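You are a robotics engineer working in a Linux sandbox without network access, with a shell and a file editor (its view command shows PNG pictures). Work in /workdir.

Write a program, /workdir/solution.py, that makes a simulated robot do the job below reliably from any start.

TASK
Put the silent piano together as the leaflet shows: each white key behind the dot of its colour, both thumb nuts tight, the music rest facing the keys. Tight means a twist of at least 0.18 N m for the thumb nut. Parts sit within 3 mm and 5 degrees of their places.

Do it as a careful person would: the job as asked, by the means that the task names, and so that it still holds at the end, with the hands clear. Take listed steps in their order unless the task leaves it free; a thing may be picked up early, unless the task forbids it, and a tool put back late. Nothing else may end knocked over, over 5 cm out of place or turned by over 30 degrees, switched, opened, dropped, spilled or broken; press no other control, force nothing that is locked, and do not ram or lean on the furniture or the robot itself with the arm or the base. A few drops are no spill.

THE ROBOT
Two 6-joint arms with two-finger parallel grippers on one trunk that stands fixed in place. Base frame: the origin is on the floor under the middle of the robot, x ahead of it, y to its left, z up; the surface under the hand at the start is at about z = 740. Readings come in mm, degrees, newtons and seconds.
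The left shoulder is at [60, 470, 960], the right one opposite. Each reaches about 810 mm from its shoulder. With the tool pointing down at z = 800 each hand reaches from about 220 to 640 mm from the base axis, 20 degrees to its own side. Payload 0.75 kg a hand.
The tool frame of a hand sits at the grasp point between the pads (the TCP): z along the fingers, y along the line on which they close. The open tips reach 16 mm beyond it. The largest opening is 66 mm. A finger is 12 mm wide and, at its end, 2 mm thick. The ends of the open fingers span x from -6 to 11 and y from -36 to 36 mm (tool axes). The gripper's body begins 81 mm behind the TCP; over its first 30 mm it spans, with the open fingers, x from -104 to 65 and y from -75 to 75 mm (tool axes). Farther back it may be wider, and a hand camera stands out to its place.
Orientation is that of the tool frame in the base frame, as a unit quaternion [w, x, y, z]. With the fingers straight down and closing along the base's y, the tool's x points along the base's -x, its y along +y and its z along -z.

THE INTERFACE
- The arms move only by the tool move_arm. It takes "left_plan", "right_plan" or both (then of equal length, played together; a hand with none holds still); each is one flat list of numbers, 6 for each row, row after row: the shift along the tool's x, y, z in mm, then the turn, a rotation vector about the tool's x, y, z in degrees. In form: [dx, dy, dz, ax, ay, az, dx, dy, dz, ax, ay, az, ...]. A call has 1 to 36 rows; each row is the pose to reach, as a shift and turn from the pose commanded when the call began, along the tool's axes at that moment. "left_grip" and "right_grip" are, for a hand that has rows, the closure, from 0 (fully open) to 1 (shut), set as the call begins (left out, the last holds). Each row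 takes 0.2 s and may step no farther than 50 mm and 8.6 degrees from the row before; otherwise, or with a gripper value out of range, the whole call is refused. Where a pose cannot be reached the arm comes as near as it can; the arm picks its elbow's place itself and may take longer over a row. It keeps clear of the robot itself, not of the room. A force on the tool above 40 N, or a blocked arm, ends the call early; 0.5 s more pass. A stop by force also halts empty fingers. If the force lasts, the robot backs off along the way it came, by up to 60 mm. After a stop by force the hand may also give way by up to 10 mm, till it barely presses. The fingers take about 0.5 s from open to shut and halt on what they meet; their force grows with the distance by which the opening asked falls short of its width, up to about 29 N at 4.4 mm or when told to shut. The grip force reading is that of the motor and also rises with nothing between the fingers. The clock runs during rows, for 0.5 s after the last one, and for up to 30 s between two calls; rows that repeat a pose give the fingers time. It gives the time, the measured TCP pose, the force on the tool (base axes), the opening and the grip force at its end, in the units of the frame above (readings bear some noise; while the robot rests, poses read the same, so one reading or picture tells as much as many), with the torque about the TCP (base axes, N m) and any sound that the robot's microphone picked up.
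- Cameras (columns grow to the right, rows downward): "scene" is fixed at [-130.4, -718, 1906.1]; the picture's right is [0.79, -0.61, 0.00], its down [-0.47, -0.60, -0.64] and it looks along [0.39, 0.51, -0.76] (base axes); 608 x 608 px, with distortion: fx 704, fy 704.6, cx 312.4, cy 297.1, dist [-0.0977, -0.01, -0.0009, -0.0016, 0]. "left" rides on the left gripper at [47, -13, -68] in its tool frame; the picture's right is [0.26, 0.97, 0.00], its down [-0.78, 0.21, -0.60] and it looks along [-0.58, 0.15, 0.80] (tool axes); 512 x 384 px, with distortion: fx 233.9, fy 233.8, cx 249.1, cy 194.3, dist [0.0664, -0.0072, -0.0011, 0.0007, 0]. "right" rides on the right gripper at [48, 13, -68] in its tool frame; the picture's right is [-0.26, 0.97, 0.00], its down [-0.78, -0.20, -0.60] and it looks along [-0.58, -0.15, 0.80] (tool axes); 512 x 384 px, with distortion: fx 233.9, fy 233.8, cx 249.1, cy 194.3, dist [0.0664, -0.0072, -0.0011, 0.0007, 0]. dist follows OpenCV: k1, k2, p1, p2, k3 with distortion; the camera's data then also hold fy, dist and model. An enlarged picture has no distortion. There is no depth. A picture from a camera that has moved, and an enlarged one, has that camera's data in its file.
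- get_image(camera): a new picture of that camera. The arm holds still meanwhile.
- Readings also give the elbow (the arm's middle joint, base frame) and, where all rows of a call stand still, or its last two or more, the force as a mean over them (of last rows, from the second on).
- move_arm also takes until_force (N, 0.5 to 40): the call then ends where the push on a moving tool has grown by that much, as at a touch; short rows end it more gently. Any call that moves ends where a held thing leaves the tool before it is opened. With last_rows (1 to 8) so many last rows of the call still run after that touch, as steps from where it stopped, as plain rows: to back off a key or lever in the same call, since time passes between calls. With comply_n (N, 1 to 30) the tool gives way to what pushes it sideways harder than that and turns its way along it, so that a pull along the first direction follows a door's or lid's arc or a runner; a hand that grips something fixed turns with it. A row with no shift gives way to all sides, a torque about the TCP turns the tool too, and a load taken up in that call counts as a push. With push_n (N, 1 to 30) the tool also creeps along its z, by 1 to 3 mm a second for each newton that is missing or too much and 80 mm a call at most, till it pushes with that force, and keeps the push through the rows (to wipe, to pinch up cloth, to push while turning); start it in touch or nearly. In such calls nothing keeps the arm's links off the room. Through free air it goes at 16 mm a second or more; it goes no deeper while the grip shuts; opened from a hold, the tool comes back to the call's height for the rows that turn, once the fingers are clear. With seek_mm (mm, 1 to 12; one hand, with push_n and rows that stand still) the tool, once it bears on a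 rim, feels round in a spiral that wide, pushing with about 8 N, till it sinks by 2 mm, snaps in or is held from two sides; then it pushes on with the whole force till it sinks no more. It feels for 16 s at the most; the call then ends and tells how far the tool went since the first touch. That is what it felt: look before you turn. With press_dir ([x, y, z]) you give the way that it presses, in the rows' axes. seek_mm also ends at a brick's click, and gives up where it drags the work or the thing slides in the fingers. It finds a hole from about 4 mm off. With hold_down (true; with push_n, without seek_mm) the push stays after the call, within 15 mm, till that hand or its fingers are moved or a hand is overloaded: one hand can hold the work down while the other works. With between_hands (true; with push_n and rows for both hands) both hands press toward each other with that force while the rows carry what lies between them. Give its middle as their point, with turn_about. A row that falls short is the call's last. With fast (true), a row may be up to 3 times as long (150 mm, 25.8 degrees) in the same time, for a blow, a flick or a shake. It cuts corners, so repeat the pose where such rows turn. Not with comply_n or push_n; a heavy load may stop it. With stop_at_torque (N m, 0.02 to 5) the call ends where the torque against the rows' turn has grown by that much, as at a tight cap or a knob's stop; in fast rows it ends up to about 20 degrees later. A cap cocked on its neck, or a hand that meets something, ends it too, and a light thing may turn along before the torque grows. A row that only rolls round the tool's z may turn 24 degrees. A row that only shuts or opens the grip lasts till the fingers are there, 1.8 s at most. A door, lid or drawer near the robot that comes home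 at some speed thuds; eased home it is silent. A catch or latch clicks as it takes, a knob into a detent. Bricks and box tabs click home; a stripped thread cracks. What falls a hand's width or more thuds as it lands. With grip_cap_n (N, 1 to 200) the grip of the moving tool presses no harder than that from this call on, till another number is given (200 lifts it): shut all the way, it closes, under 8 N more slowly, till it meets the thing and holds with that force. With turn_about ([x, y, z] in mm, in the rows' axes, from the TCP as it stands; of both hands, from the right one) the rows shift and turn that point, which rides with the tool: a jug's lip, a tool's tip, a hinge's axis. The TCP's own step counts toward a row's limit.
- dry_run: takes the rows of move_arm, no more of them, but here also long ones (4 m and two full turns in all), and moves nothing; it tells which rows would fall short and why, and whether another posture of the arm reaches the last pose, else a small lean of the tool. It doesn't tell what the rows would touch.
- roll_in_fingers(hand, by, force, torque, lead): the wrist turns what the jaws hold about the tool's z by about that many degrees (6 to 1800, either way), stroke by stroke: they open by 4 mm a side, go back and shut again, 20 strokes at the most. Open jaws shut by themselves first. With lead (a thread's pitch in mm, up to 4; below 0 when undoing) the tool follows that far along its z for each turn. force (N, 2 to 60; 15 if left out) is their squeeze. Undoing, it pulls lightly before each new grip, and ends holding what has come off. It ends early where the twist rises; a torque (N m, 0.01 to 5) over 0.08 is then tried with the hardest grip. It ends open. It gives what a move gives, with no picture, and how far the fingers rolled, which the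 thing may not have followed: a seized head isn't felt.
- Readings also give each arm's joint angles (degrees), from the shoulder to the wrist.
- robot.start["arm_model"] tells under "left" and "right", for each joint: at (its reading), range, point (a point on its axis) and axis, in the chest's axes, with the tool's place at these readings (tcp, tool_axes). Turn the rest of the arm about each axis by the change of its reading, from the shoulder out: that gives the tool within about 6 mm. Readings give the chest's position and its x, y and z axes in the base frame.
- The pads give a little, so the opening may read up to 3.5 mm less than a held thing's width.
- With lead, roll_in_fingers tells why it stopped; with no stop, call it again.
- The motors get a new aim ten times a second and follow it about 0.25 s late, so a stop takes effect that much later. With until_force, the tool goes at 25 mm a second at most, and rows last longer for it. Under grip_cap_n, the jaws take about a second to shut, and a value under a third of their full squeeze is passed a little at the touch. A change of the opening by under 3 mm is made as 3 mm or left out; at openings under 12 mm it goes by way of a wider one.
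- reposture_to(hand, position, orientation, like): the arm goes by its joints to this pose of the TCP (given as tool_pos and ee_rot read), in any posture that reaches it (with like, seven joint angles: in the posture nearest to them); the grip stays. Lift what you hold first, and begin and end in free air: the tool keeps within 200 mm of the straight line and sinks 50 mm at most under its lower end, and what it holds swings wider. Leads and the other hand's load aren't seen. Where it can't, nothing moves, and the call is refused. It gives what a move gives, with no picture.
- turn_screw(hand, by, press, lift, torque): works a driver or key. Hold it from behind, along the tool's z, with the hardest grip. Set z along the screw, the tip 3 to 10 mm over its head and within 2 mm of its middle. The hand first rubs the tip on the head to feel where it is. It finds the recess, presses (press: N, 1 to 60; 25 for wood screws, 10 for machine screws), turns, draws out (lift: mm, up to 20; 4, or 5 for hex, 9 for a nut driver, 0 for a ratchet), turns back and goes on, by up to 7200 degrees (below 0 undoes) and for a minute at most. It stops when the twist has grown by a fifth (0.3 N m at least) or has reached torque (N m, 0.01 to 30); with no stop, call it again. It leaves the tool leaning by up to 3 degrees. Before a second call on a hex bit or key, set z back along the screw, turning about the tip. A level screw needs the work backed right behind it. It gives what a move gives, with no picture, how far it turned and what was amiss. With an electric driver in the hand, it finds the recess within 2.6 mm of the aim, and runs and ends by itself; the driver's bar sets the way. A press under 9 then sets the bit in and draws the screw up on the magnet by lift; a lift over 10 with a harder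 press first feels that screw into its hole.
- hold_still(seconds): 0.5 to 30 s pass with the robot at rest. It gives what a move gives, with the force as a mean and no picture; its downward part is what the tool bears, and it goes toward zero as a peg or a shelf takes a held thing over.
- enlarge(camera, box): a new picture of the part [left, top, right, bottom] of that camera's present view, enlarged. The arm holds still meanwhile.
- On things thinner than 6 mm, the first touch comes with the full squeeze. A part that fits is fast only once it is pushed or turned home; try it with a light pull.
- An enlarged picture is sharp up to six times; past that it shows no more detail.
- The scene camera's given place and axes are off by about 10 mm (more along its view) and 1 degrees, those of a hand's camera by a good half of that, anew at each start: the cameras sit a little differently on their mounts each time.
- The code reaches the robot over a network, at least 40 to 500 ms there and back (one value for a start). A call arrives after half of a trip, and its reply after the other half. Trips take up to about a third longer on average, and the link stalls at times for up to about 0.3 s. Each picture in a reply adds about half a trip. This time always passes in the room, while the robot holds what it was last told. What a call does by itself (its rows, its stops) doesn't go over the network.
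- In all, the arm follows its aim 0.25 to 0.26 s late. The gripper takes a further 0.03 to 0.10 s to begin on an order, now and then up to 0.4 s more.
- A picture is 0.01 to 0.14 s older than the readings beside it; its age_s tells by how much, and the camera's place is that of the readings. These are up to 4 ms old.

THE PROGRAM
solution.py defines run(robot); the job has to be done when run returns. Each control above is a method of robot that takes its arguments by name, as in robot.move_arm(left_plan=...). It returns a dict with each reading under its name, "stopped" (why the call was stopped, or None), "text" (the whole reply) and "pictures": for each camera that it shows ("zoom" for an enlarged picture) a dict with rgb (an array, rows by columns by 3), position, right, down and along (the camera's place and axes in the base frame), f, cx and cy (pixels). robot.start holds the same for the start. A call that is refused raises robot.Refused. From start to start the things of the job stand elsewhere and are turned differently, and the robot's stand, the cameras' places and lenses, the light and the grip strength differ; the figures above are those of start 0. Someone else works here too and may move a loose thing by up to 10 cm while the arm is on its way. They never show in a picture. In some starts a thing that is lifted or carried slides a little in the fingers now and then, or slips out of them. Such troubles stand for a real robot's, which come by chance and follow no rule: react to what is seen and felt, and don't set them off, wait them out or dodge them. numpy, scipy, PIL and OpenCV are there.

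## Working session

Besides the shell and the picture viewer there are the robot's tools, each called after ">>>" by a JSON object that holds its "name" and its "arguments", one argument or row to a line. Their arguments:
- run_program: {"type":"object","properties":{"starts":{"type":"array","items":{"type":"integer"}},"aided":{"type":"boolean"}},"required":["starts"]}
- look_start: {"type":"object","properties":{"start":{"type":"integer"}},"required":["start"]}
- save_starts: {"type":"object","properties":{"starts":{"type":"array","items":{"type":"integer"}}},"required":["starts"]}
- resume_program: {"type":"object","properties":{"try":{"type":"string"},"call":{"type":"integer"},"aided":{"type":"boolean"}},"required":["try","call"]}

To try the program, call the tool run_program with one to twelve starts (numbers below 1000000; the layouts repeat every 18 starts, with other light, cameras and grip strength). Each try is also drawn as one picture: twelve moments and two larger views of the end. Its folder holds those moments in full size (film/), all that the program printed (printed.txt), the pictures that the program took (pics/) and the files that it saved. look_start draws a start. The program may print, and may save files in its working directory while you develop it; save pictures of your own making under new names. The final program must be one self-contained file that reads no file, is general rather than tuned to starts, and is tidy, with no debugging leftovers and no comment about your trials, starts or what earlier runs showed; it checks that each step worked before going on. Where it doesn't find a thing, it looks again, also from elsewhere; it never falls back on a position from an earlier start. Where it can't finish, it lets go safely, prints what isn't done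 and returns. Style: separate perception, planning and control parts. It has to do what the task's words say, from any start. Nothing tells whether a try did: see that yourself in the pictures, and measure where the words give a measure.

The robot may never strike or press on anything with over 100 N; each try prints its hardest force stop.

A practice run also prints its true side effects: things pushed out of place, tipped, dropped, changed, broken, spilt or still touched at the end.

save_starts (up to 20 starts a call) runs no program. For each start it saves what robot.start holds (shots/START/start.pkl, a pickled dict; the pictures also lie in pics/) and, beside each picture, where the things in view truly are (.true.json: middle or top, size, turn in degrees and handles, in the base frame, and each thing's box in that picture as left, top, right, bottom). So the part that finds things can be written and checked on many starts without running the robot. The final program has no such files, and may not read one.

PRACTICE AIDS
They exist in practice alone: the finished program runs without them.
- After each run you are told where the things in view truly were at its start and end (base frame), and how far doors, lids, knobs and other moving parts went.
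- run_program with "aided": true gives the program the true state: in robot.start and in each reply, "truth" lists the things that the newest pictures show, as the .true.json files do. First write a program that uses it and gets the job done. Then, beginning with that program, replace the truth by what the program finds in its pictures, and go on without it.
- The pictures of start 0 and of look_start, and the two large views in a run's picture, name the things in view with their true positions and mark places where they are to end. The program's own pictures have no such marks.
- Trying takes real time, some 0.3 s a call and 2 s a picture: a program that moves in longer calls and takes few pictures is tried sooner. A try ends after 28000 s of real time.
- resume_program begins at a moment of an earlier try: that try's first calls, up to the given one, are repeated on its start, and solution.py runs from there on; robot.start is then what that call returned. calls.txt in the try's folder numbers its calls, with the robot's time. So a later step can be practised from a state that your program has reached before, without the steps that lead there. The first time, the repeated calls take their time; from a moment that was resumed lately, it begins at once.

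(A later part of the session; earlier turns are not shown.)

```bash
cd /workdir; ls; wc -l src/*.py dev/*.py; cat build.sh; cat src/a_geometry.py src/b_parts.py
```

```text
__pycache__
build.sh
cache
dev
pics
runs
shots
solution.py
src
start0
tmp
   194 src/a_geometry.py
   233 src/b_parts.py
   320 src/c_fit.py
   299 src/d_scene.py
   150 src/e_plan.py
   129 src/f_moves.py
   138 src/g_arm.py
    95 src/h_job.py
    59 dev/base.py
    29 dev/base2.py
   161 dev/c_fit0.py
    36 dev/coarse0.py
    25 dev/dims.py
    13 dev/e1.py
    42 dev/e2.py
    18 dev/e3.py
    24 dev/e4.py
    32 dev/e5.py
    21 dev/e6.py
    56 dev/geo.py
    19 dev/kin0.py
    36 dev/lib.py
     3 dev/mkcache.py
    78 dev/model0.py
    15 dev/mont.py
    13 dev/plot.py
     8 dev/show.py
    46 dev/trace.py
    26 dev/vis0.py
  2318 total
#!/bin/sh
# ./build.sh [experiment]  -> solution.py
cd /workdir; cat src/*.py > solution.py
if [ -n "$1" ]; then cat dev/trace.py dev/$1.py >> solution.py; fi
python3 -m py_compile solution.py
from collections import namedtuple
from functools import lru_cache

import cv2
import numpy as np
from scipy.spatial.transform import Rotation

HANDS = ("left", "right")
UP = np.array([0.0, 0.0, 1.0])


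class Trouble(Exception):
    """A step didn't go as planned; the job looks again and retries."""


# ======================================================================
# Geometry.  Lengths are in mm; poses are 4 x 4 matrices.
# ======================================================================

def pose(position=(0, 0, 0), rotation=None):
    """One pose, or a stack of them for a stack of positions."""
    T = np.tile(np.eye(4), np.shape(position)[:-1] + (1, 1))
    T[..., :3, 3] = position
    if rotation is not None:
        T[..., :3, :3] = rotation
    return T


def turn(axis, degrees):
    """The pose that turns about the x, y or z axis."""
    c, s = np.cos(np.radians(degrees)), np.sin(np.radians(degrees))
    i, j = {"x": (1, 2), "y": (2, 0), "z": (0, 1)}[axis]
    T = np.eye(4)
    T[i, i], T[i, j], T[j, i], T[j, j] = c, -s, s, c
    return T


def shift(x=0.0, y=0.0, z=0.0):
    return pose((x, y, z))


def raised(T, height):
    return shift(z=height) @ T


def inverse(T):
    return pose(-T[:3, :3].T @ T[:3, 3], T[:3, :3].T)


def apply(T, points):
    return np.asarray(points, float) @ T[:3, :3].T + T[:3, 3]


def from_vector(v):
    """The pose of a shift (mm) and a rotation vector (degrees)."""
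    return pose(v[..., :3], Rotation.from_rotvec(np.radians(v[..., 3:])).as_matrix())


def to_vector(T):
    return np.r_[T[:3, 3], np.degrees(Rotation.from_matrix(T[:3, :3]).as_rotvec())]


def between(A, B, fraction):
    """The pose that far along the straight way from A to B."""
    return A @ from_vector(to_vector(inverse(A) @ B) * fraction)


def gap(A, B):
    """Distance (mm) and angle (degrees) between two poses."""
    v = to_vector(inverse(A) @ B)
    return np.linalg.norm(v[:3]), np.linalg.norm(v[3:])


def yaw_of(T):
    return np.degrees(np.arctan2(T[1, 0], T[0, 0]))


def lean_of(T):
    return np.degrees(np.arccos(np.clip(T[2, 2], -1, 1)))


def wrap(degrees):
    return (degrees + 180.0) % 360.0 - 180.0


def unit(v):
    return v / np.maximum(np.linalg.norm(v, axis=-1, keepdims=True), 1e-9)


def orthonormal(R):
    u, _, vt = np.linalg.svd(R)
    return u @ vt


def adjoint(T):
    """Takes a small shift and turn given in T's axes to the axes that T is given in."""
    A = np.zeros((6, 6))
    A[:3, :3] = A[3:, 3:] = T[:3, :3]
    A[:3, 3:] = np.cross(T[:3, 3], T[:3, :3], axisb=0, axisc=0) * np.radians(1)
    return A


def spread_of(*deviations):
    """The covariance of a pose with these deviations in x, y, z (mm) and about them (degrees)."""
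    return np.diag(np.square(np.ravel(deviations)).astype(float))


def grid(*axes):
    return np.stack(np.meshgrid(*axes, indexing="ij"), axis=-1).reshape(-1, len(axes))


def pointing(position, yaw=0.0, tilt=0.0, roll=0.0):
    """A tool pose with the fingers down, the camera toward `yaw` and the tips tilted that way."""
    return pose(position) @ turn("z", yaw) @ turn("x", roll) @ turn("y", -tilt) @ turn("x", 180)


class Chain:
    """Kinematics of one arm with its elbow up.

    `errors` holds what the readings don't tell: six joint offsets, the camera's
    misplacement on its mount and the shoulder's misplacement on the trunk.
    """

    LOW = np.array([-120.0, -100.0, 14.0, -150.0, 14.0, -172.0])
    HIGH = np.array([120.0, 68.0, 160.0, 150.0, 122.0, 172.0])
    AXES = (2, 1, 1, 2, 1, 2)
    CRANK, UPPER, FORE, HAND = 59.55, 300.0, 300.0, 199.7

    def __init__(self, shoulder, mount=None):
        self.shoulder = np.asarray(shoulder, float)
        self.mount = mount
        self.errors = np.zeros(18)

    def base(self):
        return pose(self.shoulder) @ from_vector(self.errors[12:])

    def frames(self, q):
        """The frames of the six joints and of the tool."""
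        links = (shift(), shift(), shift(self.CRANK, 0, self.UPPER), shift(0, 0, self.FORE), shift(), shift())
        frames, T = [], self.base()
        for link, axis, angle in zip(links, self.AXES, q + self.errors[:6]):
            T = T @ link @ turn("xyz"[axis], angle)
            frames.append(T)
        return frames + [T @ shift(0, 0, self.HAND)]

    def tool(self, q):
        return self.frames(q)[-1]

    def camera_in_tool(self):
        return self.mount @ from_vector(self.errors[6:12])

    def camera(self, q):
        return self.tool(q) @ self.camera_in_tool()

    def jacobian(self, q, at):
        """How a frame `at` that rides on the hand moves, in its own axes, with each joint."""
        return np.stack([adjoint(inverse(at) @ frame)[:, 3 + axis]
                         for frame, axis in zip(self.frames(q), self.AXES)], axis=1)

    def sensitivity(self, q):
        """How the camera moves, in its own axes, with each of the errors."""
        camera = self.camera(q)
        return np.hstack([self.jacobian(q, camera), np.eye(6), adjoint(inverse(camera) @ self.base())])

    def joints(self, T):
        """Joint angles for one tool pose or a stack of them; NaN where the arm is too short."""
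        T = inverse(self.base()) @ T
        x, y, z = np.moveaxis(T[..., :3, 3] - self.HAND * T[..., :3, 2], -1, 0)
        upper, crank = np.hypot(self.CRANK, self.UPPER), np.arctan2(self.CRANK, self.UPPER)
        span = np.sqrt(x * x + y * y + z * z)
        with np.errstate(invalid="ignore"):
            bend = np.arccos((span ** 2 - upper ** 2 - self.FORE ** 2) / (2 * upper * self.FORE))
            lift = np.arctan2(np.hypot(x, y), z) \
                - np.arccos((span ** 2 + upper ** 2 - self.FORE ** 2) / (2 * upper * span))
        waist, pitch = np.arctan2(y, x), lift + bend
        c, s, cp, sp = np.cos(waist), np.sin(waist), np.cos(pitch), np.sin(pitch)
        forearm = np.stack([np.stack([c * cp, s * cp, -sp], -1), np.stack([-s, c, 0 * c], -1),
                            np.stack([c * sp, s * sp, cp], -1)], -2)
        R = forearm @ T[..., :3, :3]
        angles = [waist, lift - crank, bend + crank, np.arctan2(R[..., 1, 2], R[..., 0, 2]),
                  np.arccos(np.clip(R[..., 2, 2], -1, 1)), np.arctan2(R[..., 2, 1], -R[..., 2, 0])]
        return np.degrees(np.stack(angles, -1)) - self.errors[:6]

    def slack(self, q):
        """Degrees to the nearest joint limit; negative beyond it."""
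        return np.nan_to_num(np.minimum(q - self.LOW, self.HIGH - q).min(-1), nan=-99.0)

    def gravity(self, q):
        """The torque (N m) that the arm's weight puts on each joint."""
        frames = self.frames(q)
        masses = ((1, (30, 0, 200), 0.8), (2, (0, 0, 130), 0.55), (4, (0, 0, 30), 0.3), (5, (-10, 0, 100), 0.6))
        return np.array([sum(np.cross(apply(frames[link], middle) - frame[:3, 3], -9.8e-3 * mass * UP) @ frame[:3, axis]
                             for link, middle, mass in masses if link >= joint)
                         for joint, (frame, axis) in enumerate(zip(frames, self.AXES))])


# ======================================================================
# The parts: their shapes, colours and places on the bed
# ======================================================================

TABLE, IVORY, WOOD, EBONY, WALNUT, FELT, BRASS, STEEL, LEAD, HOLE, UNKNOWN, DOT = range(12)
DOT_NAMES = ("red", "orange", "yellow", "green", "teal", "blue", "purple", "pink")
COLOURS = np.array([
    (100, 122, 141), (214, 215, 213), (186, 163, 115), (56, 56, 54), (108, 85, 67), (152, 73, 75),
    (175, 145, 60), (185, 186, 186), (132, 133, 132), (30, 22, 15), (100, 100, 100),
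    (170, 82, 80), (212, 148, 90), (218, 203, 100), (90, 145, 92), (76, 148, 150), (72, 104, 164),
    (122, 94, 156), (212, 158, 176)], np.float32)

TABLE_Z = 740.0
PIN_X = np.r_[-30.8 - 13.99 * np.arange(4, -1, -1), -23.5 + 94 / 7 * (np.arange(7) + 0.5), 82.25]
WHITE_PINS, BLACK_PINS = (0, 2, 4, 5, 7, 9, 11, 12), (1, 3, 6, 8, 10)
PIN_Y, PIN_PITCH, PIN_TOP, KEY_SEAT, KEY_HEIGHT = 20.0, 74.0, 41.5, 23.5, 15.0
STUD_X, STUD_Y, STUD_TOP, RAIL_SEAT, RAIL_HEIGHT = 109.0, 43.0, 65.0, 43.0, 14.0
PEG_X, PEG_TOP = 55.0, 24.0
NUT_SIZE, NUT_HEIGHT = 25.3, 14.0
DOT_Y = -114.0
STEPS = ("white", "black", "rail", "nut", "rest")


def level(T):
    """The nearest pose that stands flat on the table."""
    return shift(*T[:2, 3], TABLE_Z) @ turn("z", yaw_of(T))


class Solid:
    """A box or an upright cylinder of one material."""

    def __init__(self, frame, half, material, round=False, edges=True, bevel=0.0):
        self.frame, self.from_part = frame, inverse(frame)
        self.half, self.material = np.asarray(half, float), material
        self.round, self.edges, self.bevel = round, edges, bevel

    def moved(self, T):
        return Solid(T @ self.frame, self.half, self.material, self.round, self.edges, self.bevel)

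    def corners(self):
        return apply(self.frame, grid((-1, 1), (-1, 1), (-1, 1)) * self.half)

    def outline(self):
        """Points on the edges, in units of the half sizes, and the edges' directions there."""
        if not self.edges:
            return np.zeros((0, 3)), np.zeros((0, 3))
        if self.round:
            a = np.linspace(0, 2 * np.pi, max(12, int(self.half[0] * 3)), endpoint=False)
            return np.c_[np.cos(a), np.sin(a), np.ones_like(a)], np.c_[-np.sin(a), np.cos(a), 0 * a]
        points, tangents = [], []
        for axis in range(3):
            steps = np.linspace(-1, 1, int(self.half[axis] / 1.6) + 1)[1:-1]
            points.append(np.roll(grid(steps, (-1, 1), (-1, 1)), axis, axis=1))
            tangents.append(np.tile(np.eye(3)[axis], (len(points[-1]), 1)))
        return np.concatenate(points), np.concatenate(tangents)


def box(x, y, z, material, edges=True, bevel=0.0):
    low, high = np.array([x, y, z], float).T
    return Solid(pose((low + high) / 2), np.abs(high - low) / 2, material, False, edges, bevel)


def post(x, y, z, diameter, material, edges=True):
    return Solid(shift(x, y, sum(z) / 2), (diameter / 2, diameter / 2, (z[1] - z[0]) / 2), material, True, edges)


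def disc(x, y, z, diameter, material):
    return post(x, y, (z - 0.5, z + 0.05), diameter, material)


class Shape:
    """A rigid body made of solids, with the points of its edges."""

    def __init__(self, solids):
        self.solids = solids
        points, tangents, outward, sizes, bevels = [], [], [], [], []
        for solid in solids:
            at, along = solid.outline()
            points.append(apply(solid.frame, at * solid.half))
            tangents.append(along @ solid.frame[:3, :3].T)
            outward.append((at * (1 - np.abs(along))) @ solid.frame[:3, :3].T)
            sizes.append(np.full(len(at), 2 * solid.half[0] if solid.round else 99.0))
            bevels.append(np.full(len(at), solid.bevel))
        self.points, self.tangents, self.outward, self.sizes, self.bevels = map(
            np.concatenate, (points, tangents, outward, sizes, bevels))
        corners = np.concatenate([solid.corners() for solid in solids])
        self.low, self.high = corners.min(0), corners.max(0)
        self.middle, self.extent = (self.high + self.low) / 2, (self.high - self.low) / 2


def bed_shape():
    """The key bed: x runs to the player's right, y from the dots to the back."""
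    inner = (-95.5, 95.5)
    solids = [box((-122, 122), (-140, 140), (0, 10.5), WALNUT, bevel=1.5),
              box(inner, (-140, -117), (0, 22), WALNUT, bevel=1.5),
              box(inner, (-102, -84), (10.5, 14.3), FELT)]
    for y in ((15, 25), (88, 126)):
        solids += [box(inner, y, (10.5, KEY_SEAT - 1.5), WALNUT, False), box(inner, y, (KEY_SEAT - 1.5, KEY_SEAT), FELT)]
    for side in (-1, 1):
        cheek = (side * 95.5, side * 122)
        solids += [box(cheek, (-140, 27), (0, 31.4), WALNUT, bevel=1.5),
                   box(cheek, (27, 140), (0, RAIL_SEAT), WALNUT, bevel=1.5),
                   post(side * STUD_X, STUD_Y, (RAIL_SEAT, STUD_TOP), 6, UNKNOWN, False)]
    solids += [disc((i - 3.5) * 23.5, -128.3, 22, 17, DOT + i) for i in range(8)]
    solids += [post(x, y, (KEY_SEAT, PIN_TOP), 4, UNKNOWN, False) for x in PIN_X for y in (PIN_Y, PIN_Y + PIN_PITCH)]
    return Shape(solids)


def head_offset(note):
    return (note - 3.5) * 23.5 - PIN_X[WHITE_PINS[note]]


def stem_width(note):
    return 13.4 if note < 3 else 12.7 if note < 7 else 22.5


def key_tail(width):
    """The wooden half of a key, whose origin is under its front hole."""
    return [box((-width / 2, width / 2), (-8, 111), (0, KEY_HEIGHT), WOOD, bevel=0.4),
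            disc(0, 0, KEY_HEIGHT, 4.6, HOLE), disc(0, PIN_PITCH, KEY_HEIGHT, 4.6, HOLE),
            disc(0, 91, KEY_HEIGHT, 9.1, LEAD), disc(0, 103, KEY_HEIGHT, 9.1, LEAD)]


def white_key_shape(note):
    width, head = stem_width(note), head_offset(note)
    return Shape(key_tail(width) + [
        box((-width / 2, width / 2), (-87, -8), (0, KEY_HEIGHT), IVORY, bevel=0.4),
        box((head - 11.25, head + 11.25), (-134, -87), (0, KEY_HEIGHT), IVORY, bevel=0.4),
        disc(head, DOT_Y, KEY_HEIGHT, 16.9, DOT + note)])


def black_key_shape():
    return Shape(key_tail(12.4) + [box((-6.2, 6.2), (-85, -8), (0, KEY_HEIGHT), EBONY),
                                   box((-5.1, 5.1), (-80, -8), (KEY_HEIGHT, 26), EBONY)])


def rail_shape():
    solids = [box((-122, 122), (-14, 14), (0, RAIL_HEIGHT), WALNUT, bevel=1.0)]
    for side in (-1, 1):
        solids += [disc(side * STUD_X, 0, RAIL_HEIGHT, 7.7, HOLE),
                   post(side * PEG_X, 0, (RAIL_HEIGHT, PEG_TOP), 6, UNKNOWN, False)]
    return Shape(solids)


def nut_shape():
    return Shape([post(0, 0, (0, NUT_HEIGHT), NUT_SIZE, BRASS), disc(0, 0, NUT_HEIGHT, 6.4, HOLE)])


def rest_shape():
    """The music rest, whose origin is midway between its holes; its ledge faces -y."""
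    return Shape([box((-72, 72), (-12, 16), (0, 10), WOOD, bevel=0.8), box((-72, 72), (11, 16), (10, 85), WOOD, bevel=0.8)]
                 + [disc(side * PEG_X, 0, 10, 7, HOLE) for side in (-1, 1)])


class Seat:
    """A place on the bed for a part whose `holes` go `depth` mm down over pins; `turns` fit equally well."""

    def __init__(self, kind, position, holes, depth, turns=(0,), note=None):
        self.kind, self.note, self.pose, self.depth = kind, note, pose(position), depth
        self.holes, self.turns = np.array(holes, float), np.stack([turn("z", yaw) for yaw in turns])

    def poses(self, bed):
        return bed @ self.pose @ self.turns

    def nearest(self, bed, T):
        return max(self.poses(bed), key=lambda goal: goal[:3, 0] @ T[:3, 0])

    def offsets(self, bed, T):
        """How far each hole of a part at T lies from its place."""
        return apply(inverse(self.nearest(bed, T)) @ T, self.holes) - self.holes


def seats_on_bed():
    key_holes, key_depth = [(0, 0, 0), (0, PIN_PITCH, 0)], PIN_TOP - KEY_SEAT
    rail_top = RAIL_SEAT + RAIL_HEIGHT
    return [*(Seat("white", (PIN_X[pin], PIN_Y, KEY_SEAT), key_holes, key_depth, note=note)
              for note, pin in enumerate(WHITE_PINS)),
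            *(Seat("black", (PIN_X[pin], PIN_Y, KEY_SEAT), key_holes, key_depth) for pin in BLACK_PINS),
            Seat("rail", (0, STUD_Y, RAIL_SEAT), [(-STUD_X, 0, 0), (STUD_X, 0, 0)], STUD_TOP - RAIL_SEAT, (0, 180)),
            *(Seat("nut", (x, STUD_Y, rail_top), [(0, 0, 0)], STUD_TOP - rail_top, range(0, 360, 15))
              for x in (-STUD_X, STUD_X)),
            Seat("rest", (0, STUD_Y, rail_top), [(-PEG_X, 0, 0), (PEG_X, 0, 0)], PEG_TOP - RAIL_HEIGHT)]


def finger_corners(opening):
    """For each finger, in the tool's axes, the corners of a hull around it."""
    levels = (((-1.5, 8.5), (0, 2), 16), ((-20, 20), (1, 18), -25), ((-27, 24), (2, 23), -42), ((-27, 22), (2, 23), -56))
    section = [(x, y, z) for xs, ys, z in levels for x in xs for y in ys]
    return [(np.array(section, float) + (0, opening / 2, 0)) * (1, side, 1) for side in (-1, 1)]


PAD = shift(3.6, 0, 15.5)


class Grasp:
    """A way to hold a part: `hold` is the tool's pose in the part's axes."""

    def __init__(self, tips, yaw, tilt, width, cost, pad=PAD):
        self.hold = pointing(tips, yaw, tilt) @ inverse(pad)
        self.hold[2, 3] += tips[2] - apply(self.hold @ PAD, [(-4.7, 0, 0), (4.7, 0, 0)])[:, 2].min()
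        self.tilt, self.width, self.cost = tilt, width, cost
        self.opening, self.release = max(width + 13, 24.0), max(width + 7, 16.0)


def key_grasps(width, height, stations):
    return [Grasp((0, y, height), yaw, tilt, width, abs(y + 25) / 70 + abs(tilt - 20) / 50 + 0.4 * (yaw < 0))
            for y in stations for yaw in (90, -90) for tilt in (-25, -12, 0, 12, 22, 30, 38)]


def white_key_grasps(note):
    head = [Grasp((head_offset(note), -100, 8.5), yaw, tilt, 22.5, 2.5) for yaw in (90, -90) for tilt in (-25, 0, 22, 35)]
    return key_grasps(stem_width(note), 8.5, (-68, -52, -36, -20, 22, 38, 54, 92)) + head


def black_key_grasps():
    return key_grasps(12.4, 9.5, (-72, -56, -40, -24, 22, 38, 54, 92))


def rail_grasps():
    return [Grasp((side * x, 0, 3.5), yaw, tilt, 28.0, abs(x - 75) / 60 + abs(tilt - 15) / 50)
            for side in (-1, 1) for x in (68, 82, 96) for yaw in (0, 180) for tilt in (-25, -12, 0, 12, 22, 30, 38)]


def rest_grasps():
    return [Grasp((x, 13.5, 66), yaw, tilt, 5.0, abs(x) / 100 + abs(tilt - 15) / 50)
            for x in (-55, -28, 0, 28, 55) for yaw in (0, 180) for tilt in (-30, -15, 0, 15, 30, 42, 52)]


def nut_grasps():
    return [Grasp((0, 0, 3.5), yaw, tilt, NUT_SIZE, tilt / 3, shift(z=15.5))
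            for yaw in range(0, 360, 30) for tilt in (0, 8, 14, 20, 26, 32)]
```

```bash
cd /workdir; cat src/c_fit.py
```

```text
# ======================================================================
# Perception: pictures, and finding a shape in one
# ======================================================================

def tone(rgb):
    """Colour as two log ratios and a log brightness, each scaled by how much it tells."""
    logs = np.log(np.maximum(rgb, 0) + np.float32(10))
    r, g, b = logs[..., 0], logs[..., 1], logs[..., 2]
    return np.stack([(r - b) * 0.8, (2 * g - r - b) * 0.7, (r + g + b) * 0.2], axis=-1)


def table_colour(rgb):
    """The colour of the lit table top in a raw picture, or None if little of it shows."""
    pixels = cv2.blur(np.asarray(rgb, np.float32), (5, 5))[::4, ::4].reshape(-1, 3)
    tones = tone(pixels)
    pixels = pixels[(tones[:, 0] < -0.1) & (np.abs(tones[:, 1]) < 0.15) & (tones[:, 2] > 2.5)]
    if len(pixels) < 600:
        return None
    return np.median(pixels[pixels.sum(1) >= np.percentile(pixels.sum(1), 40)], axis=0)


class Picture:
    """An undistorted picture from a hand's camera; `pose` takes camera axes to the base frame."""

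    LOOKS = {TABLE: [COLOURS[TABLE] * k for k in (0.55, 0.8, 1.1)],
             IVORY: [COLOURS[IVORY] * k for k in (0.8, 1.05)],
             WOOD: [COLOURS[WOOD] * k for k in (0.6, 0.8, 1.05)],
             EBONY: [COLOURS[EBONY] * k for k in (0.45, 0.8, 1.3, 2.0)],
             WALNUT: [COLOURS[WALNUT] * k for k in (0.6, 0.85, 1.1)] + [(122, 108, 98)],
             FELT: [COLOURS[FELT] * k for k in (0.75, 1.05)],
             BRASS: [(95, 78, 32), (135, 112, 48), (185, 155, 70), (225, 205, 125), (235, 225, 170)]}

    def __init__(self, data, hand, q, opening, gain):
        self.hand, self.q, self.opening = hand, q, opening
        self.rgb = np.asarray(data["rgb"], np.float32) * np.float32(gain)
        self.smooth = cv2.GaussianBlur(self.rgb, (0, 0), 0.8)
        self.f = float(data["f"])
        self.centre = np.array([data["cx"], data["cy"]], float)
        self.height, self.width = self.rgb.shape[:2]
        self.pose = self.blind = self._odds = None

    def place(self, chain, margin):
        """Take the camera's pose from the arm's kinematics and blank out the fingers."""
        self.pose = chain.camera(self.q)
        mask = np.zeros((self.height, self.width), np.uint8)
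        for corners in finger_corners(self.opening):
            pixels = self.project(apply(inverse(chain.camera_in_tool()), corners))
            cv2.fillConvexPoly(mask, cv2.convexHull(np.clip(pixels, -9000, 9000).astype(np.int32)), 1)
        self.blind = cv2.dilate(mask, np.ones((2 * margin + 1,) * 2, np.uint8)) > 0
        self._odds = None

    def odds(self):
        """For each material a map of how much a pixel looks like it: +1 to -1, and 0 where hidden."""
        if self._odds is None:
            tones = tone(self.smooth)
            a, b, c = np.moveaxis(tones, 2, 0).copy()
            squares = [np.min([(a - x) ** 2 + (b - y) ** 2 + (c - z) ** 2 for x, y, z in tone(np.float32(looks))], axis=0)
                       for looks in self.LOOKS.values()]
            self._odds = np.clip(1.9 - 10 * np.sqrt(squares), -1, 1) * ~self.blind
            self._odds[:, [0, -1]] = self._odds[:, :, [0, -1]] = 0
        return self._odds

    def project(self, points):
        """Pixels of points given in the camera's axes."""
        return points[..., :2] / np.maximum(points[..., 2:], 1e-3) * self.f + self.centre

    def pixels_of(self, points):
        return self.project(apply(inverse(self.pose), points))

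    def rays(self, pixels):
        """Directions in the base frame, scaled to unit depth."""
        flat = (pixels - self.centre) / self.f
        return np.concatenate([flat, np.ones_like(flat[..., :1])], axis=-1) @ self.pose[:3, :3].T

    def cells(self, pixels):
        """Row and column of the nearest pixel in the picture."""
        return (np.clip(pixels[..., 1] + 0.5, 0, self.height - 1).astype(np.intp),
                np.clip(pixels[..., 0] + 0.5, 0, self.width - 1).astype(np.intp))

    def shows(self, pixels, border=2):
        v, u = self.cells(pixels)
        return (u >= border) & (v >= border) & (u < self.width - border) & (v < self.height - border) & ~self.blind[v, u]

    def sample(self, pixels):
        pixels = pixels.astype(np.float32)
        return cv2.remap(self.smooth, pixels[..., 0], pixels[..., 1], cv2.INTER_LINEAR, borderMode=cv2.BORDER_REPLICATE)


def cast(bodies, origin, directions):
    """First hit of rays on (shape, pose) bodies: depth, material, upward part of the normal, body."""
    count = len(directions)
    depth, material = np.full(count, np.inf), np.full(count, TABLE)
    upward, owner = np.ones(count), np.full(count, -1)
    for index, (shape, T) in enumerate(bodies):
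        o, d = apply(inverse(T), origin), directions @ T[:3, :3]
        near, far = slabs(o - shape.middle, d.T, shape.extent)
        rays = np.nonzero((near.max(0) < far.min(0)) & (far.min(0) > 0) & (near.max(0) < depth))[0]
        d = d[rays].T
        for solid in shape.solids if len(rays) else ():
            so, sd = apply(solid.from_part, o), solid.from_part[:3, :3] @ d
            near, far = slabs(so, sd, solid.half)
            if solid.round:
                a, b = np.maximum((sd[:2] ** 2).sum(0), 1e-18), so[:2] @ sd[:2]
                root = np.sqrt(np.maximum(b * b - a * (so[:2] @ so[:2] - solid.half[0] ** 2), 0))
                near[:2], far[:2] = (-b - root) / a, (-b + root) / a
            enter = near.max(0)
            hit = np.nonzero((enter < far.min(0)) & (enter > 0) & (enter < depth[rays]))[0]
            if len(hit):
                face, which = near[:, hit].argmax(0), rays[hit]
                depth[which], material[which], owner[which] = enter[hit], solid.material, index
                upward[which] = (T[2, :3] @ solid.frame[:3, :3])[face] * -np.sign(sd[face, hit])
    return depth, material, upward, owner


def slabs(origin, directions, half):
    """Where rays enter and leave the three slabs of a box."""
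    inverted = 1 / np.where(np.abs(directions) < 1e-9, 1e-9, directions)
    a, b = (-half - origin)[:, None] * inverted, (half - origin)[:, None] * inverted
    return np.minimum(a, b), np.maximum(a, b)


class Template:
    """Spots on top of a shape and on the table around it, each with the material it should show."""

    COUNT = 240

    def __init__(self, shape):
        step = np.clip(shape.extent[:2].min() / 50, 1.0, 2.5)
        xs, ys = (np.arange(shape.low[i] - 12, shape.high[i] + 12, step) for i in (0, 1))
        plan, sky = grid(xs, ys), 1e4
        depth, material, _, _ = cast([(shape, np.eye(4))], sky * UP, np.c_[plan / sky, -np.ones(len(plan))])
        height = np.where(material == TABLE, 0.6 * min(shape.high[2], 15.0), sky - depth)
        labels, rng = material.reshape(len(xs), len(ys)), np.random.default_rng(0)
        pools = {}
        for kind in range(BRASS + 1):
            inside = cv2.distanceTransform((labels == kind).astype(np.uint8), cv2.DIST_L2, 3).ravel() * step
            pool = np.nonzero((inside > 6) & (inside < 10) if kind == TABLE else inside > 3)[0]
            if len(pool):
                pools[kind] = pool
        self.materials = np.resize(list(pools), self.COUNT).astype(np.int32)
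        wall = (height > 80) & (material == WOOD)
        if wall.any():
            pools[WOOD] = np.r_[pools[WOOD], np.repeat(np.nonzero(wall)[0], 8)]
        chosen = np.array([rng.choice(pools[kind]) for kind in self.materials])
        levels = height[chosen] * np.where(wall[chosen], rng.uniform(0.1, 0.95, self.COUNT), 1.0)
        self.points = np.c_[plan[chosen], levels].astype(np.float32)
        self.around_origin = [kind for kind, pool in pools.items() if np.linalg.norm(plan[pool], axis=1).min() < 22]
        self.step = np.clip(shape.extent[:2].min() / 4, 3.0, 8.0)
        self.yaws = np.arange(0.0, 360.0, 3.0 if shape.extent.max() > 30 else 360.0)

    def score(self, picture, poses, count=COUNT):
        """How well the first `count` spots agree with the picture, for each pose."""
        lens = np.c_[[picture.f, 0, 0], [0, picture.f, 0], np.r_[picture.centre + 0.5, 1]] @ inverse(picture.pose)[:3]
        spots = np.c_[self.points[:count], np.ones(count, np.float32)].T
        u, v, depth = np.tensordot(lens, poses, (1, -2)).astype(np.float32) @ spots
        scale = 1 / np.maximum(depth, 1)
        rows = np.clip(v * scale, 0, picture.height - 1).astype(np.int32) + picture.height * self.materials[:count]
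        return picture.odds().take(rows * picture.width + np.clip(u * scale, 0, picture.width - 1).astype(np.int32)).mean(-1)

    def support(self, picture, T):
        """For each of the shape's own materials, the share of its spots in view and how well they agree."""
        pixels = picture.pixels_of(apply(T, self.points))
        shown, odds = picture.shows(pixels), picture.odds()[(self.materials, *picture.cells(pixels))]
        groups = [self.materials == kind for kind in set(self.materials) - {TABLE}]
        return (np.array([shown[group].mean() for group in groups]),
                min((odds[shown & group].mean() for group in groups if (shown & group).sum() > 9), default=0.0))

    def polish(self, picture, T, spread, rounds=7):
        """Climb to the best pose within `spread` by sampling ever closer around the best samples."""
        rng, mean, scatter = np.random.default_rng(0), np.zeros(6), 1.5 * spread
        stiffness = np.linalg.inv(spread + 1e-6 * np.eye(6))
        for _ in range(rounds):
            moves = rng.multivariate_normal(mean, scatter, 300, check_valid="ignore")
            scores = self.score(picture, T @ from_vector(moves)) - 0.002 * ((moves @ stiffness) * moves).sum(1)
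            best = moves[np.argsort(-scores)[:30]]
            mean, scatter = best.mean(0), np.cov(best.T) + 0.1 * scatter
        return T @ from_vector(mean)

    def candidates(self, picture, level, wanted, limit):
        """The best distinct poses, lying at height `level`, at places for which `wanted` holds."""
        xs, ys = np.arange(170, 860, self.step), np.arange(-760, 760, self.step)
        places = grid(xs, ys, [level])
        odds = picture.odds()[(slice(None), *picture.cells(picture.pixels_of(places + 14 * UP)))]
        likely, near = np.ones(len(places), bool), np.ones((int(40 / self.step) | 1,) * 2, np.uint8)
        for kind in self.around_origin:
            likely &= cv2.dilate((odds[kind] > 0.3).reshape(len(xs), len(ys)).astype(np.uint8), near).ravel() > 0
        places, turns = places[likely][wanted(places[likely])], np.stack([turn("z", yaw) for yaw in self.yaws])
        kept = [np.zeros((0, 4, 4))]
        for start in range(0, len(places), 100):
            poses = (turns + pose(places[start:start + 100])[:, None] - np.eye(4)).reshape(-1, 4, 4)
            kept.append(poses[self.score(picture, poses, 15) > 0.1])
        poses = np.concatenate(kept)
        poses = poses[np.argsort(-self.score(picture, poses, 48))[:1500]]
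        scores, found = self.score(picture, poses), []
        while len(found) < limit and len(poses) and scores.max() > 0.18:
            best = poses[scores.argmax()]
            found.append(best)
            apart = np.linalg.norm(poses[:, :3, 3] - best[:3, 3], axis=1) > 20
            scores[~apart & (poses[:, :3, 0] @ best[:3, 0] > 0)] = -1
        return found


class Edges:
    """The points of one body's edges that a picture should show, with the colours on both sides."""

    def __init__(self, picture, shape, T, others):
        to_camera = inverse(picture.pose) @ T
        points = apply(to_camera, shape.points)
        pixels = picture.project(points)
        along = picture.project(points + 0.05 * shape.tangents @ to_camera[:3, :3].T) - pixels
        normals = unit(along[:, ::-1] * [1, -1])
        scale = picture.f / np.maximum(points[:, 2], 1.0)
        keep = (points[:, 2] > 20) & picture.shows(pixels + 3 * normals) & picture.shows(pixels - 3 * normals)
        ids = np.nonzero(keep & (np.linalg.norm(along, axis=1) > 0.02 * scale) & (shape.sizes * scale > 5))[0]
        probes = pixels[ids, None] + np.array([-2.5, -0.4, 0.4, 2.5])[:, None] * normals[ids, None]
        hits = cast([(shape, T)] + others, picture.pose[:3, 3], picture.rays(probes).reshape(-1, 3))
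        depth, material, upward, owner = (values.reshape(-1, 4) for values in hits)
        ahead, slack = points[ids, 2, None] - depth[:, 1:3], 0.5 + 3.0 / scale[ids, None]
        seen = (ahead < slack).all(1) & ((np.abs(ahead) < slack) & (owner[:, 1:3] == 0)).any(1)
        colours = COLOURS[material] * (0.5 + 0.5 * np.clip(upward, 0, 1))[..., None]
        for shiny in (EBONY, BRASS):
            tops = (material == shiny) & (upward > 0.8) & (owner == 0)
            if tops[:, ::3].sum() > 8:
                colours[tops] = np.median(picture.smooth[picture.cells(probes[:, ::3][tops[:, ::3]])], axis=0)
        steps = np.linalg.norm(np.diff(tone(colours), axis=1), axis=2)
        plain = np.maximum(steps[:, 0], steps[:, 2]) < 0.45 * steps[:, 1]
        across = unit(np.cross(shape.tangents[ids], shape.points[ids] - inverse(to_camera)[:3, 3]))
        jut = (shape.outward[ids] * across).sum(1)
        good = seen & plain & (steps[:, 1] > 0.2) & (material != UNKNOWN).all(1)
        good &= (np.abs(jut) >= 1) | (shape.bevels[ids] < 0.7)
        inset = across * (np.sign(jut) * np.maximum(np.abs(jut) - 1, 0) * shape.bevels[ids])[:, None]
        self.picture, self.ids = picture, ids[good]
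        self.points, self.normals = shape.points[self.ids] - inset[good], normals[self.ids]
        self.colours = colours[good][:, 1:3]
        self.found = self.targets = None

    def search(self, T, reach):
        """Find each point's edge within `reach` pixels of where the pose puts it."""
        picture, side = self.picture, 4
        pixels = picture.pixels_of(apply(T, self.points))
        steps = np.arange(-round(2 * reach) - side, round(2 * reach) + side + 1) * 0.5
        probes = pixels[:, None] + steps[:, None] * self.normals[:, None]
        profile = picture.sample(probes)
        tones, wanted = tone(profile), tone(self.colours)
        before, after, step = tones[:, :-2 * side], tones[:, 2 * side:], wanted[:, 1] - wanted[:, 0]
        amount = ((after - before) * step[:, None]).sum(2) / (step ** 2).sum(1)[:, None]
        likeness = (unit(after - before) * unit(step)[:, None]).sum(2)
        oddness = np.minimum(np.linalg.norm(before - wanted[:, :1], axis=2), 1.0) \
            + np.minimum(np.linalg.norm(after - wanted[:, 1:], axis=2), 1.0)
        slope = ((profile[:, side + 1:-side + 1] - profile[:, side - 1:-side - 1])
                 * unit(self.colours[:, 1] - self.colours[:, 0])[:, None]).sum(2)
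        peak = np.zeros_like(slope, bool)
        peak[:, 1:-1] = (slope[:, 1:-1] >= slope[:, :-2]) & (slope[:, 1:-1] > slope[:, 2:]) & (slope[:, 1:-1] > 1.5)
        shown = picture.shows(probes, 1)
        usable = peak & (amount > 0.3) & (likeness > 0.6) & shown[:, :-2 * side] & shown[:, 2 * side:]
        score = np.minimum(amount, 1.0) - 0.7 * oddness - 0.4 * np.abs(steps[side:-side]) / reach
        best = np.clip(np.where(usable, score, -9).argmax(1), 1, slope.shape[1] - 2)
        rows = np.arange(len(best))
        a, b, c = slope[rows, best - 1], slope[rows, best], slope[rows, best + 1]
        offset = steps[best + side] + 0.25 * (a - c) / np.minimum(a - 2 * b + c, -1e-6)
        self.found = usable[rows, best]
        self.targets = (pixels + offset[:, None] * self.normals)[self.found]

    def misses(self, T):
        """How far (pixels) each found edge lies from where the pose puts it, and how that changes with it."""
        to_camera = inverse(self.picture.pose) @ T
        points, normals = self.points[self.found], self.normals[self.found]
        seen = apply(to_camera, points)
        misses = ((self.picture.project(seen) - self.targets) * normals).sum(1)
        slopes = np.c_[normals, -(normals * seen[:, :2]).sum(1) / seen[:, 2]] * self.picture.f / seen[:, 2:]
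        slopes = slopes @ to_camera[:3, :3]
        return misses, np.c_[slopes, np.cross(points, slopes) * np.radians(1)]


class Fit:
    """A shape moved from a guess onto its edges in a picture, as far as `spread` lets it."""

    def __init__(self, picture, shape, guess, spread, others, start=None, reaches=(5.0, 3.0, 1.5)):
        self.pose, self.spread = guess if start is None else start, spread
        self.share, self.count, self.pinned = 0.0, 0, False
        stiffness = np.linalg.inv(spread)
        for reach in reaches:
            self.edges = Edges(picture, shape, self.pose, others)
            if len(self.edges.ids) < 10:
                return
            self.edges.search(self.pose, reach * max(1.0, picture.f / 400))
            for width in np.geomspace(reach / 2, max(reach / 5, 0.5), 5) * max(1.0, picture.f / 400):
                misses, slopes = self.edges.misses(self.pose)
                weights = 0.5 / (1 + (misses / width) ** 2) ** 1.5
                self.information, self.gradient = slopes.T @ (slopes * weights[:, None]), slopes.T @ (weights * misses)
                self.spread = np.linalg.inv(self.information + stiffness)
                step = -self.spread @ (self.gradient + stiffness @ to_vector(inverse(guess) @ self.pose))
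                self.pose = self.pose @ from_vector(step)
                self.gradient = self.gradient + self.information @ step
        on_edge = np.zeros(len(self.edges.ids), bool)
        on_edge[self.edges.found] = np.abs(misses) < max(1.0, picture.f / 400)
        tangents = np.abs(shape.tangents[self.edges.ids])
        groups = [on_edge[tangents[:, axis] > 0.7] for axis in (0, 1)]
        self.count, self.pinned = int(on_edge.sum()), min(group.sum() for group in groups) >= 5
        self.share = min([on_edge.mean()] + [group.mean() + 0.15 for group in groups if len(group) >= 8])

    def doubt(self):
        """The standard deviation (mm) of the place, sideways."""
        return np.sqrt(np.linalg.eigvalsh(self.spread[:2, :2])[-1])


def dot_colour(picture, T):
    """Which dot a white key at about this pose carries; None if its head doesn't show."""
    pixels = picture.pixels_of(apply(T, grid(np.arange(-10.0, 11), DOT_Y + np.arange(-8.0, 9), [KEY_HEIGHT])))
    if not picture.shows(pixels).all():
        return None
    tones = tone(picture.smooth[picture.cells(pixels)])
    hues = tones[:, :2] - np.median(tones[tones[:, 2] >= np.percentile(tones[:, 2], 85), :2], axis=0)
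    hues = hues[(np.linalg.norm(hues, axis=1) > 0.09) & (np.linalg.norm(tones - tone(COLOURS[TABLE]), axis=1) > 0.1)]
    if len(hues) < 60:
        return None
    votes = np.bincount((unit(hues) @ unit(tone(COLOURS[DOT:])[:, :2]).T).argmax(1), minlength=8)
    return int(votes.argmax()) if votes.max() > 0.5 * len(hues) else None
```

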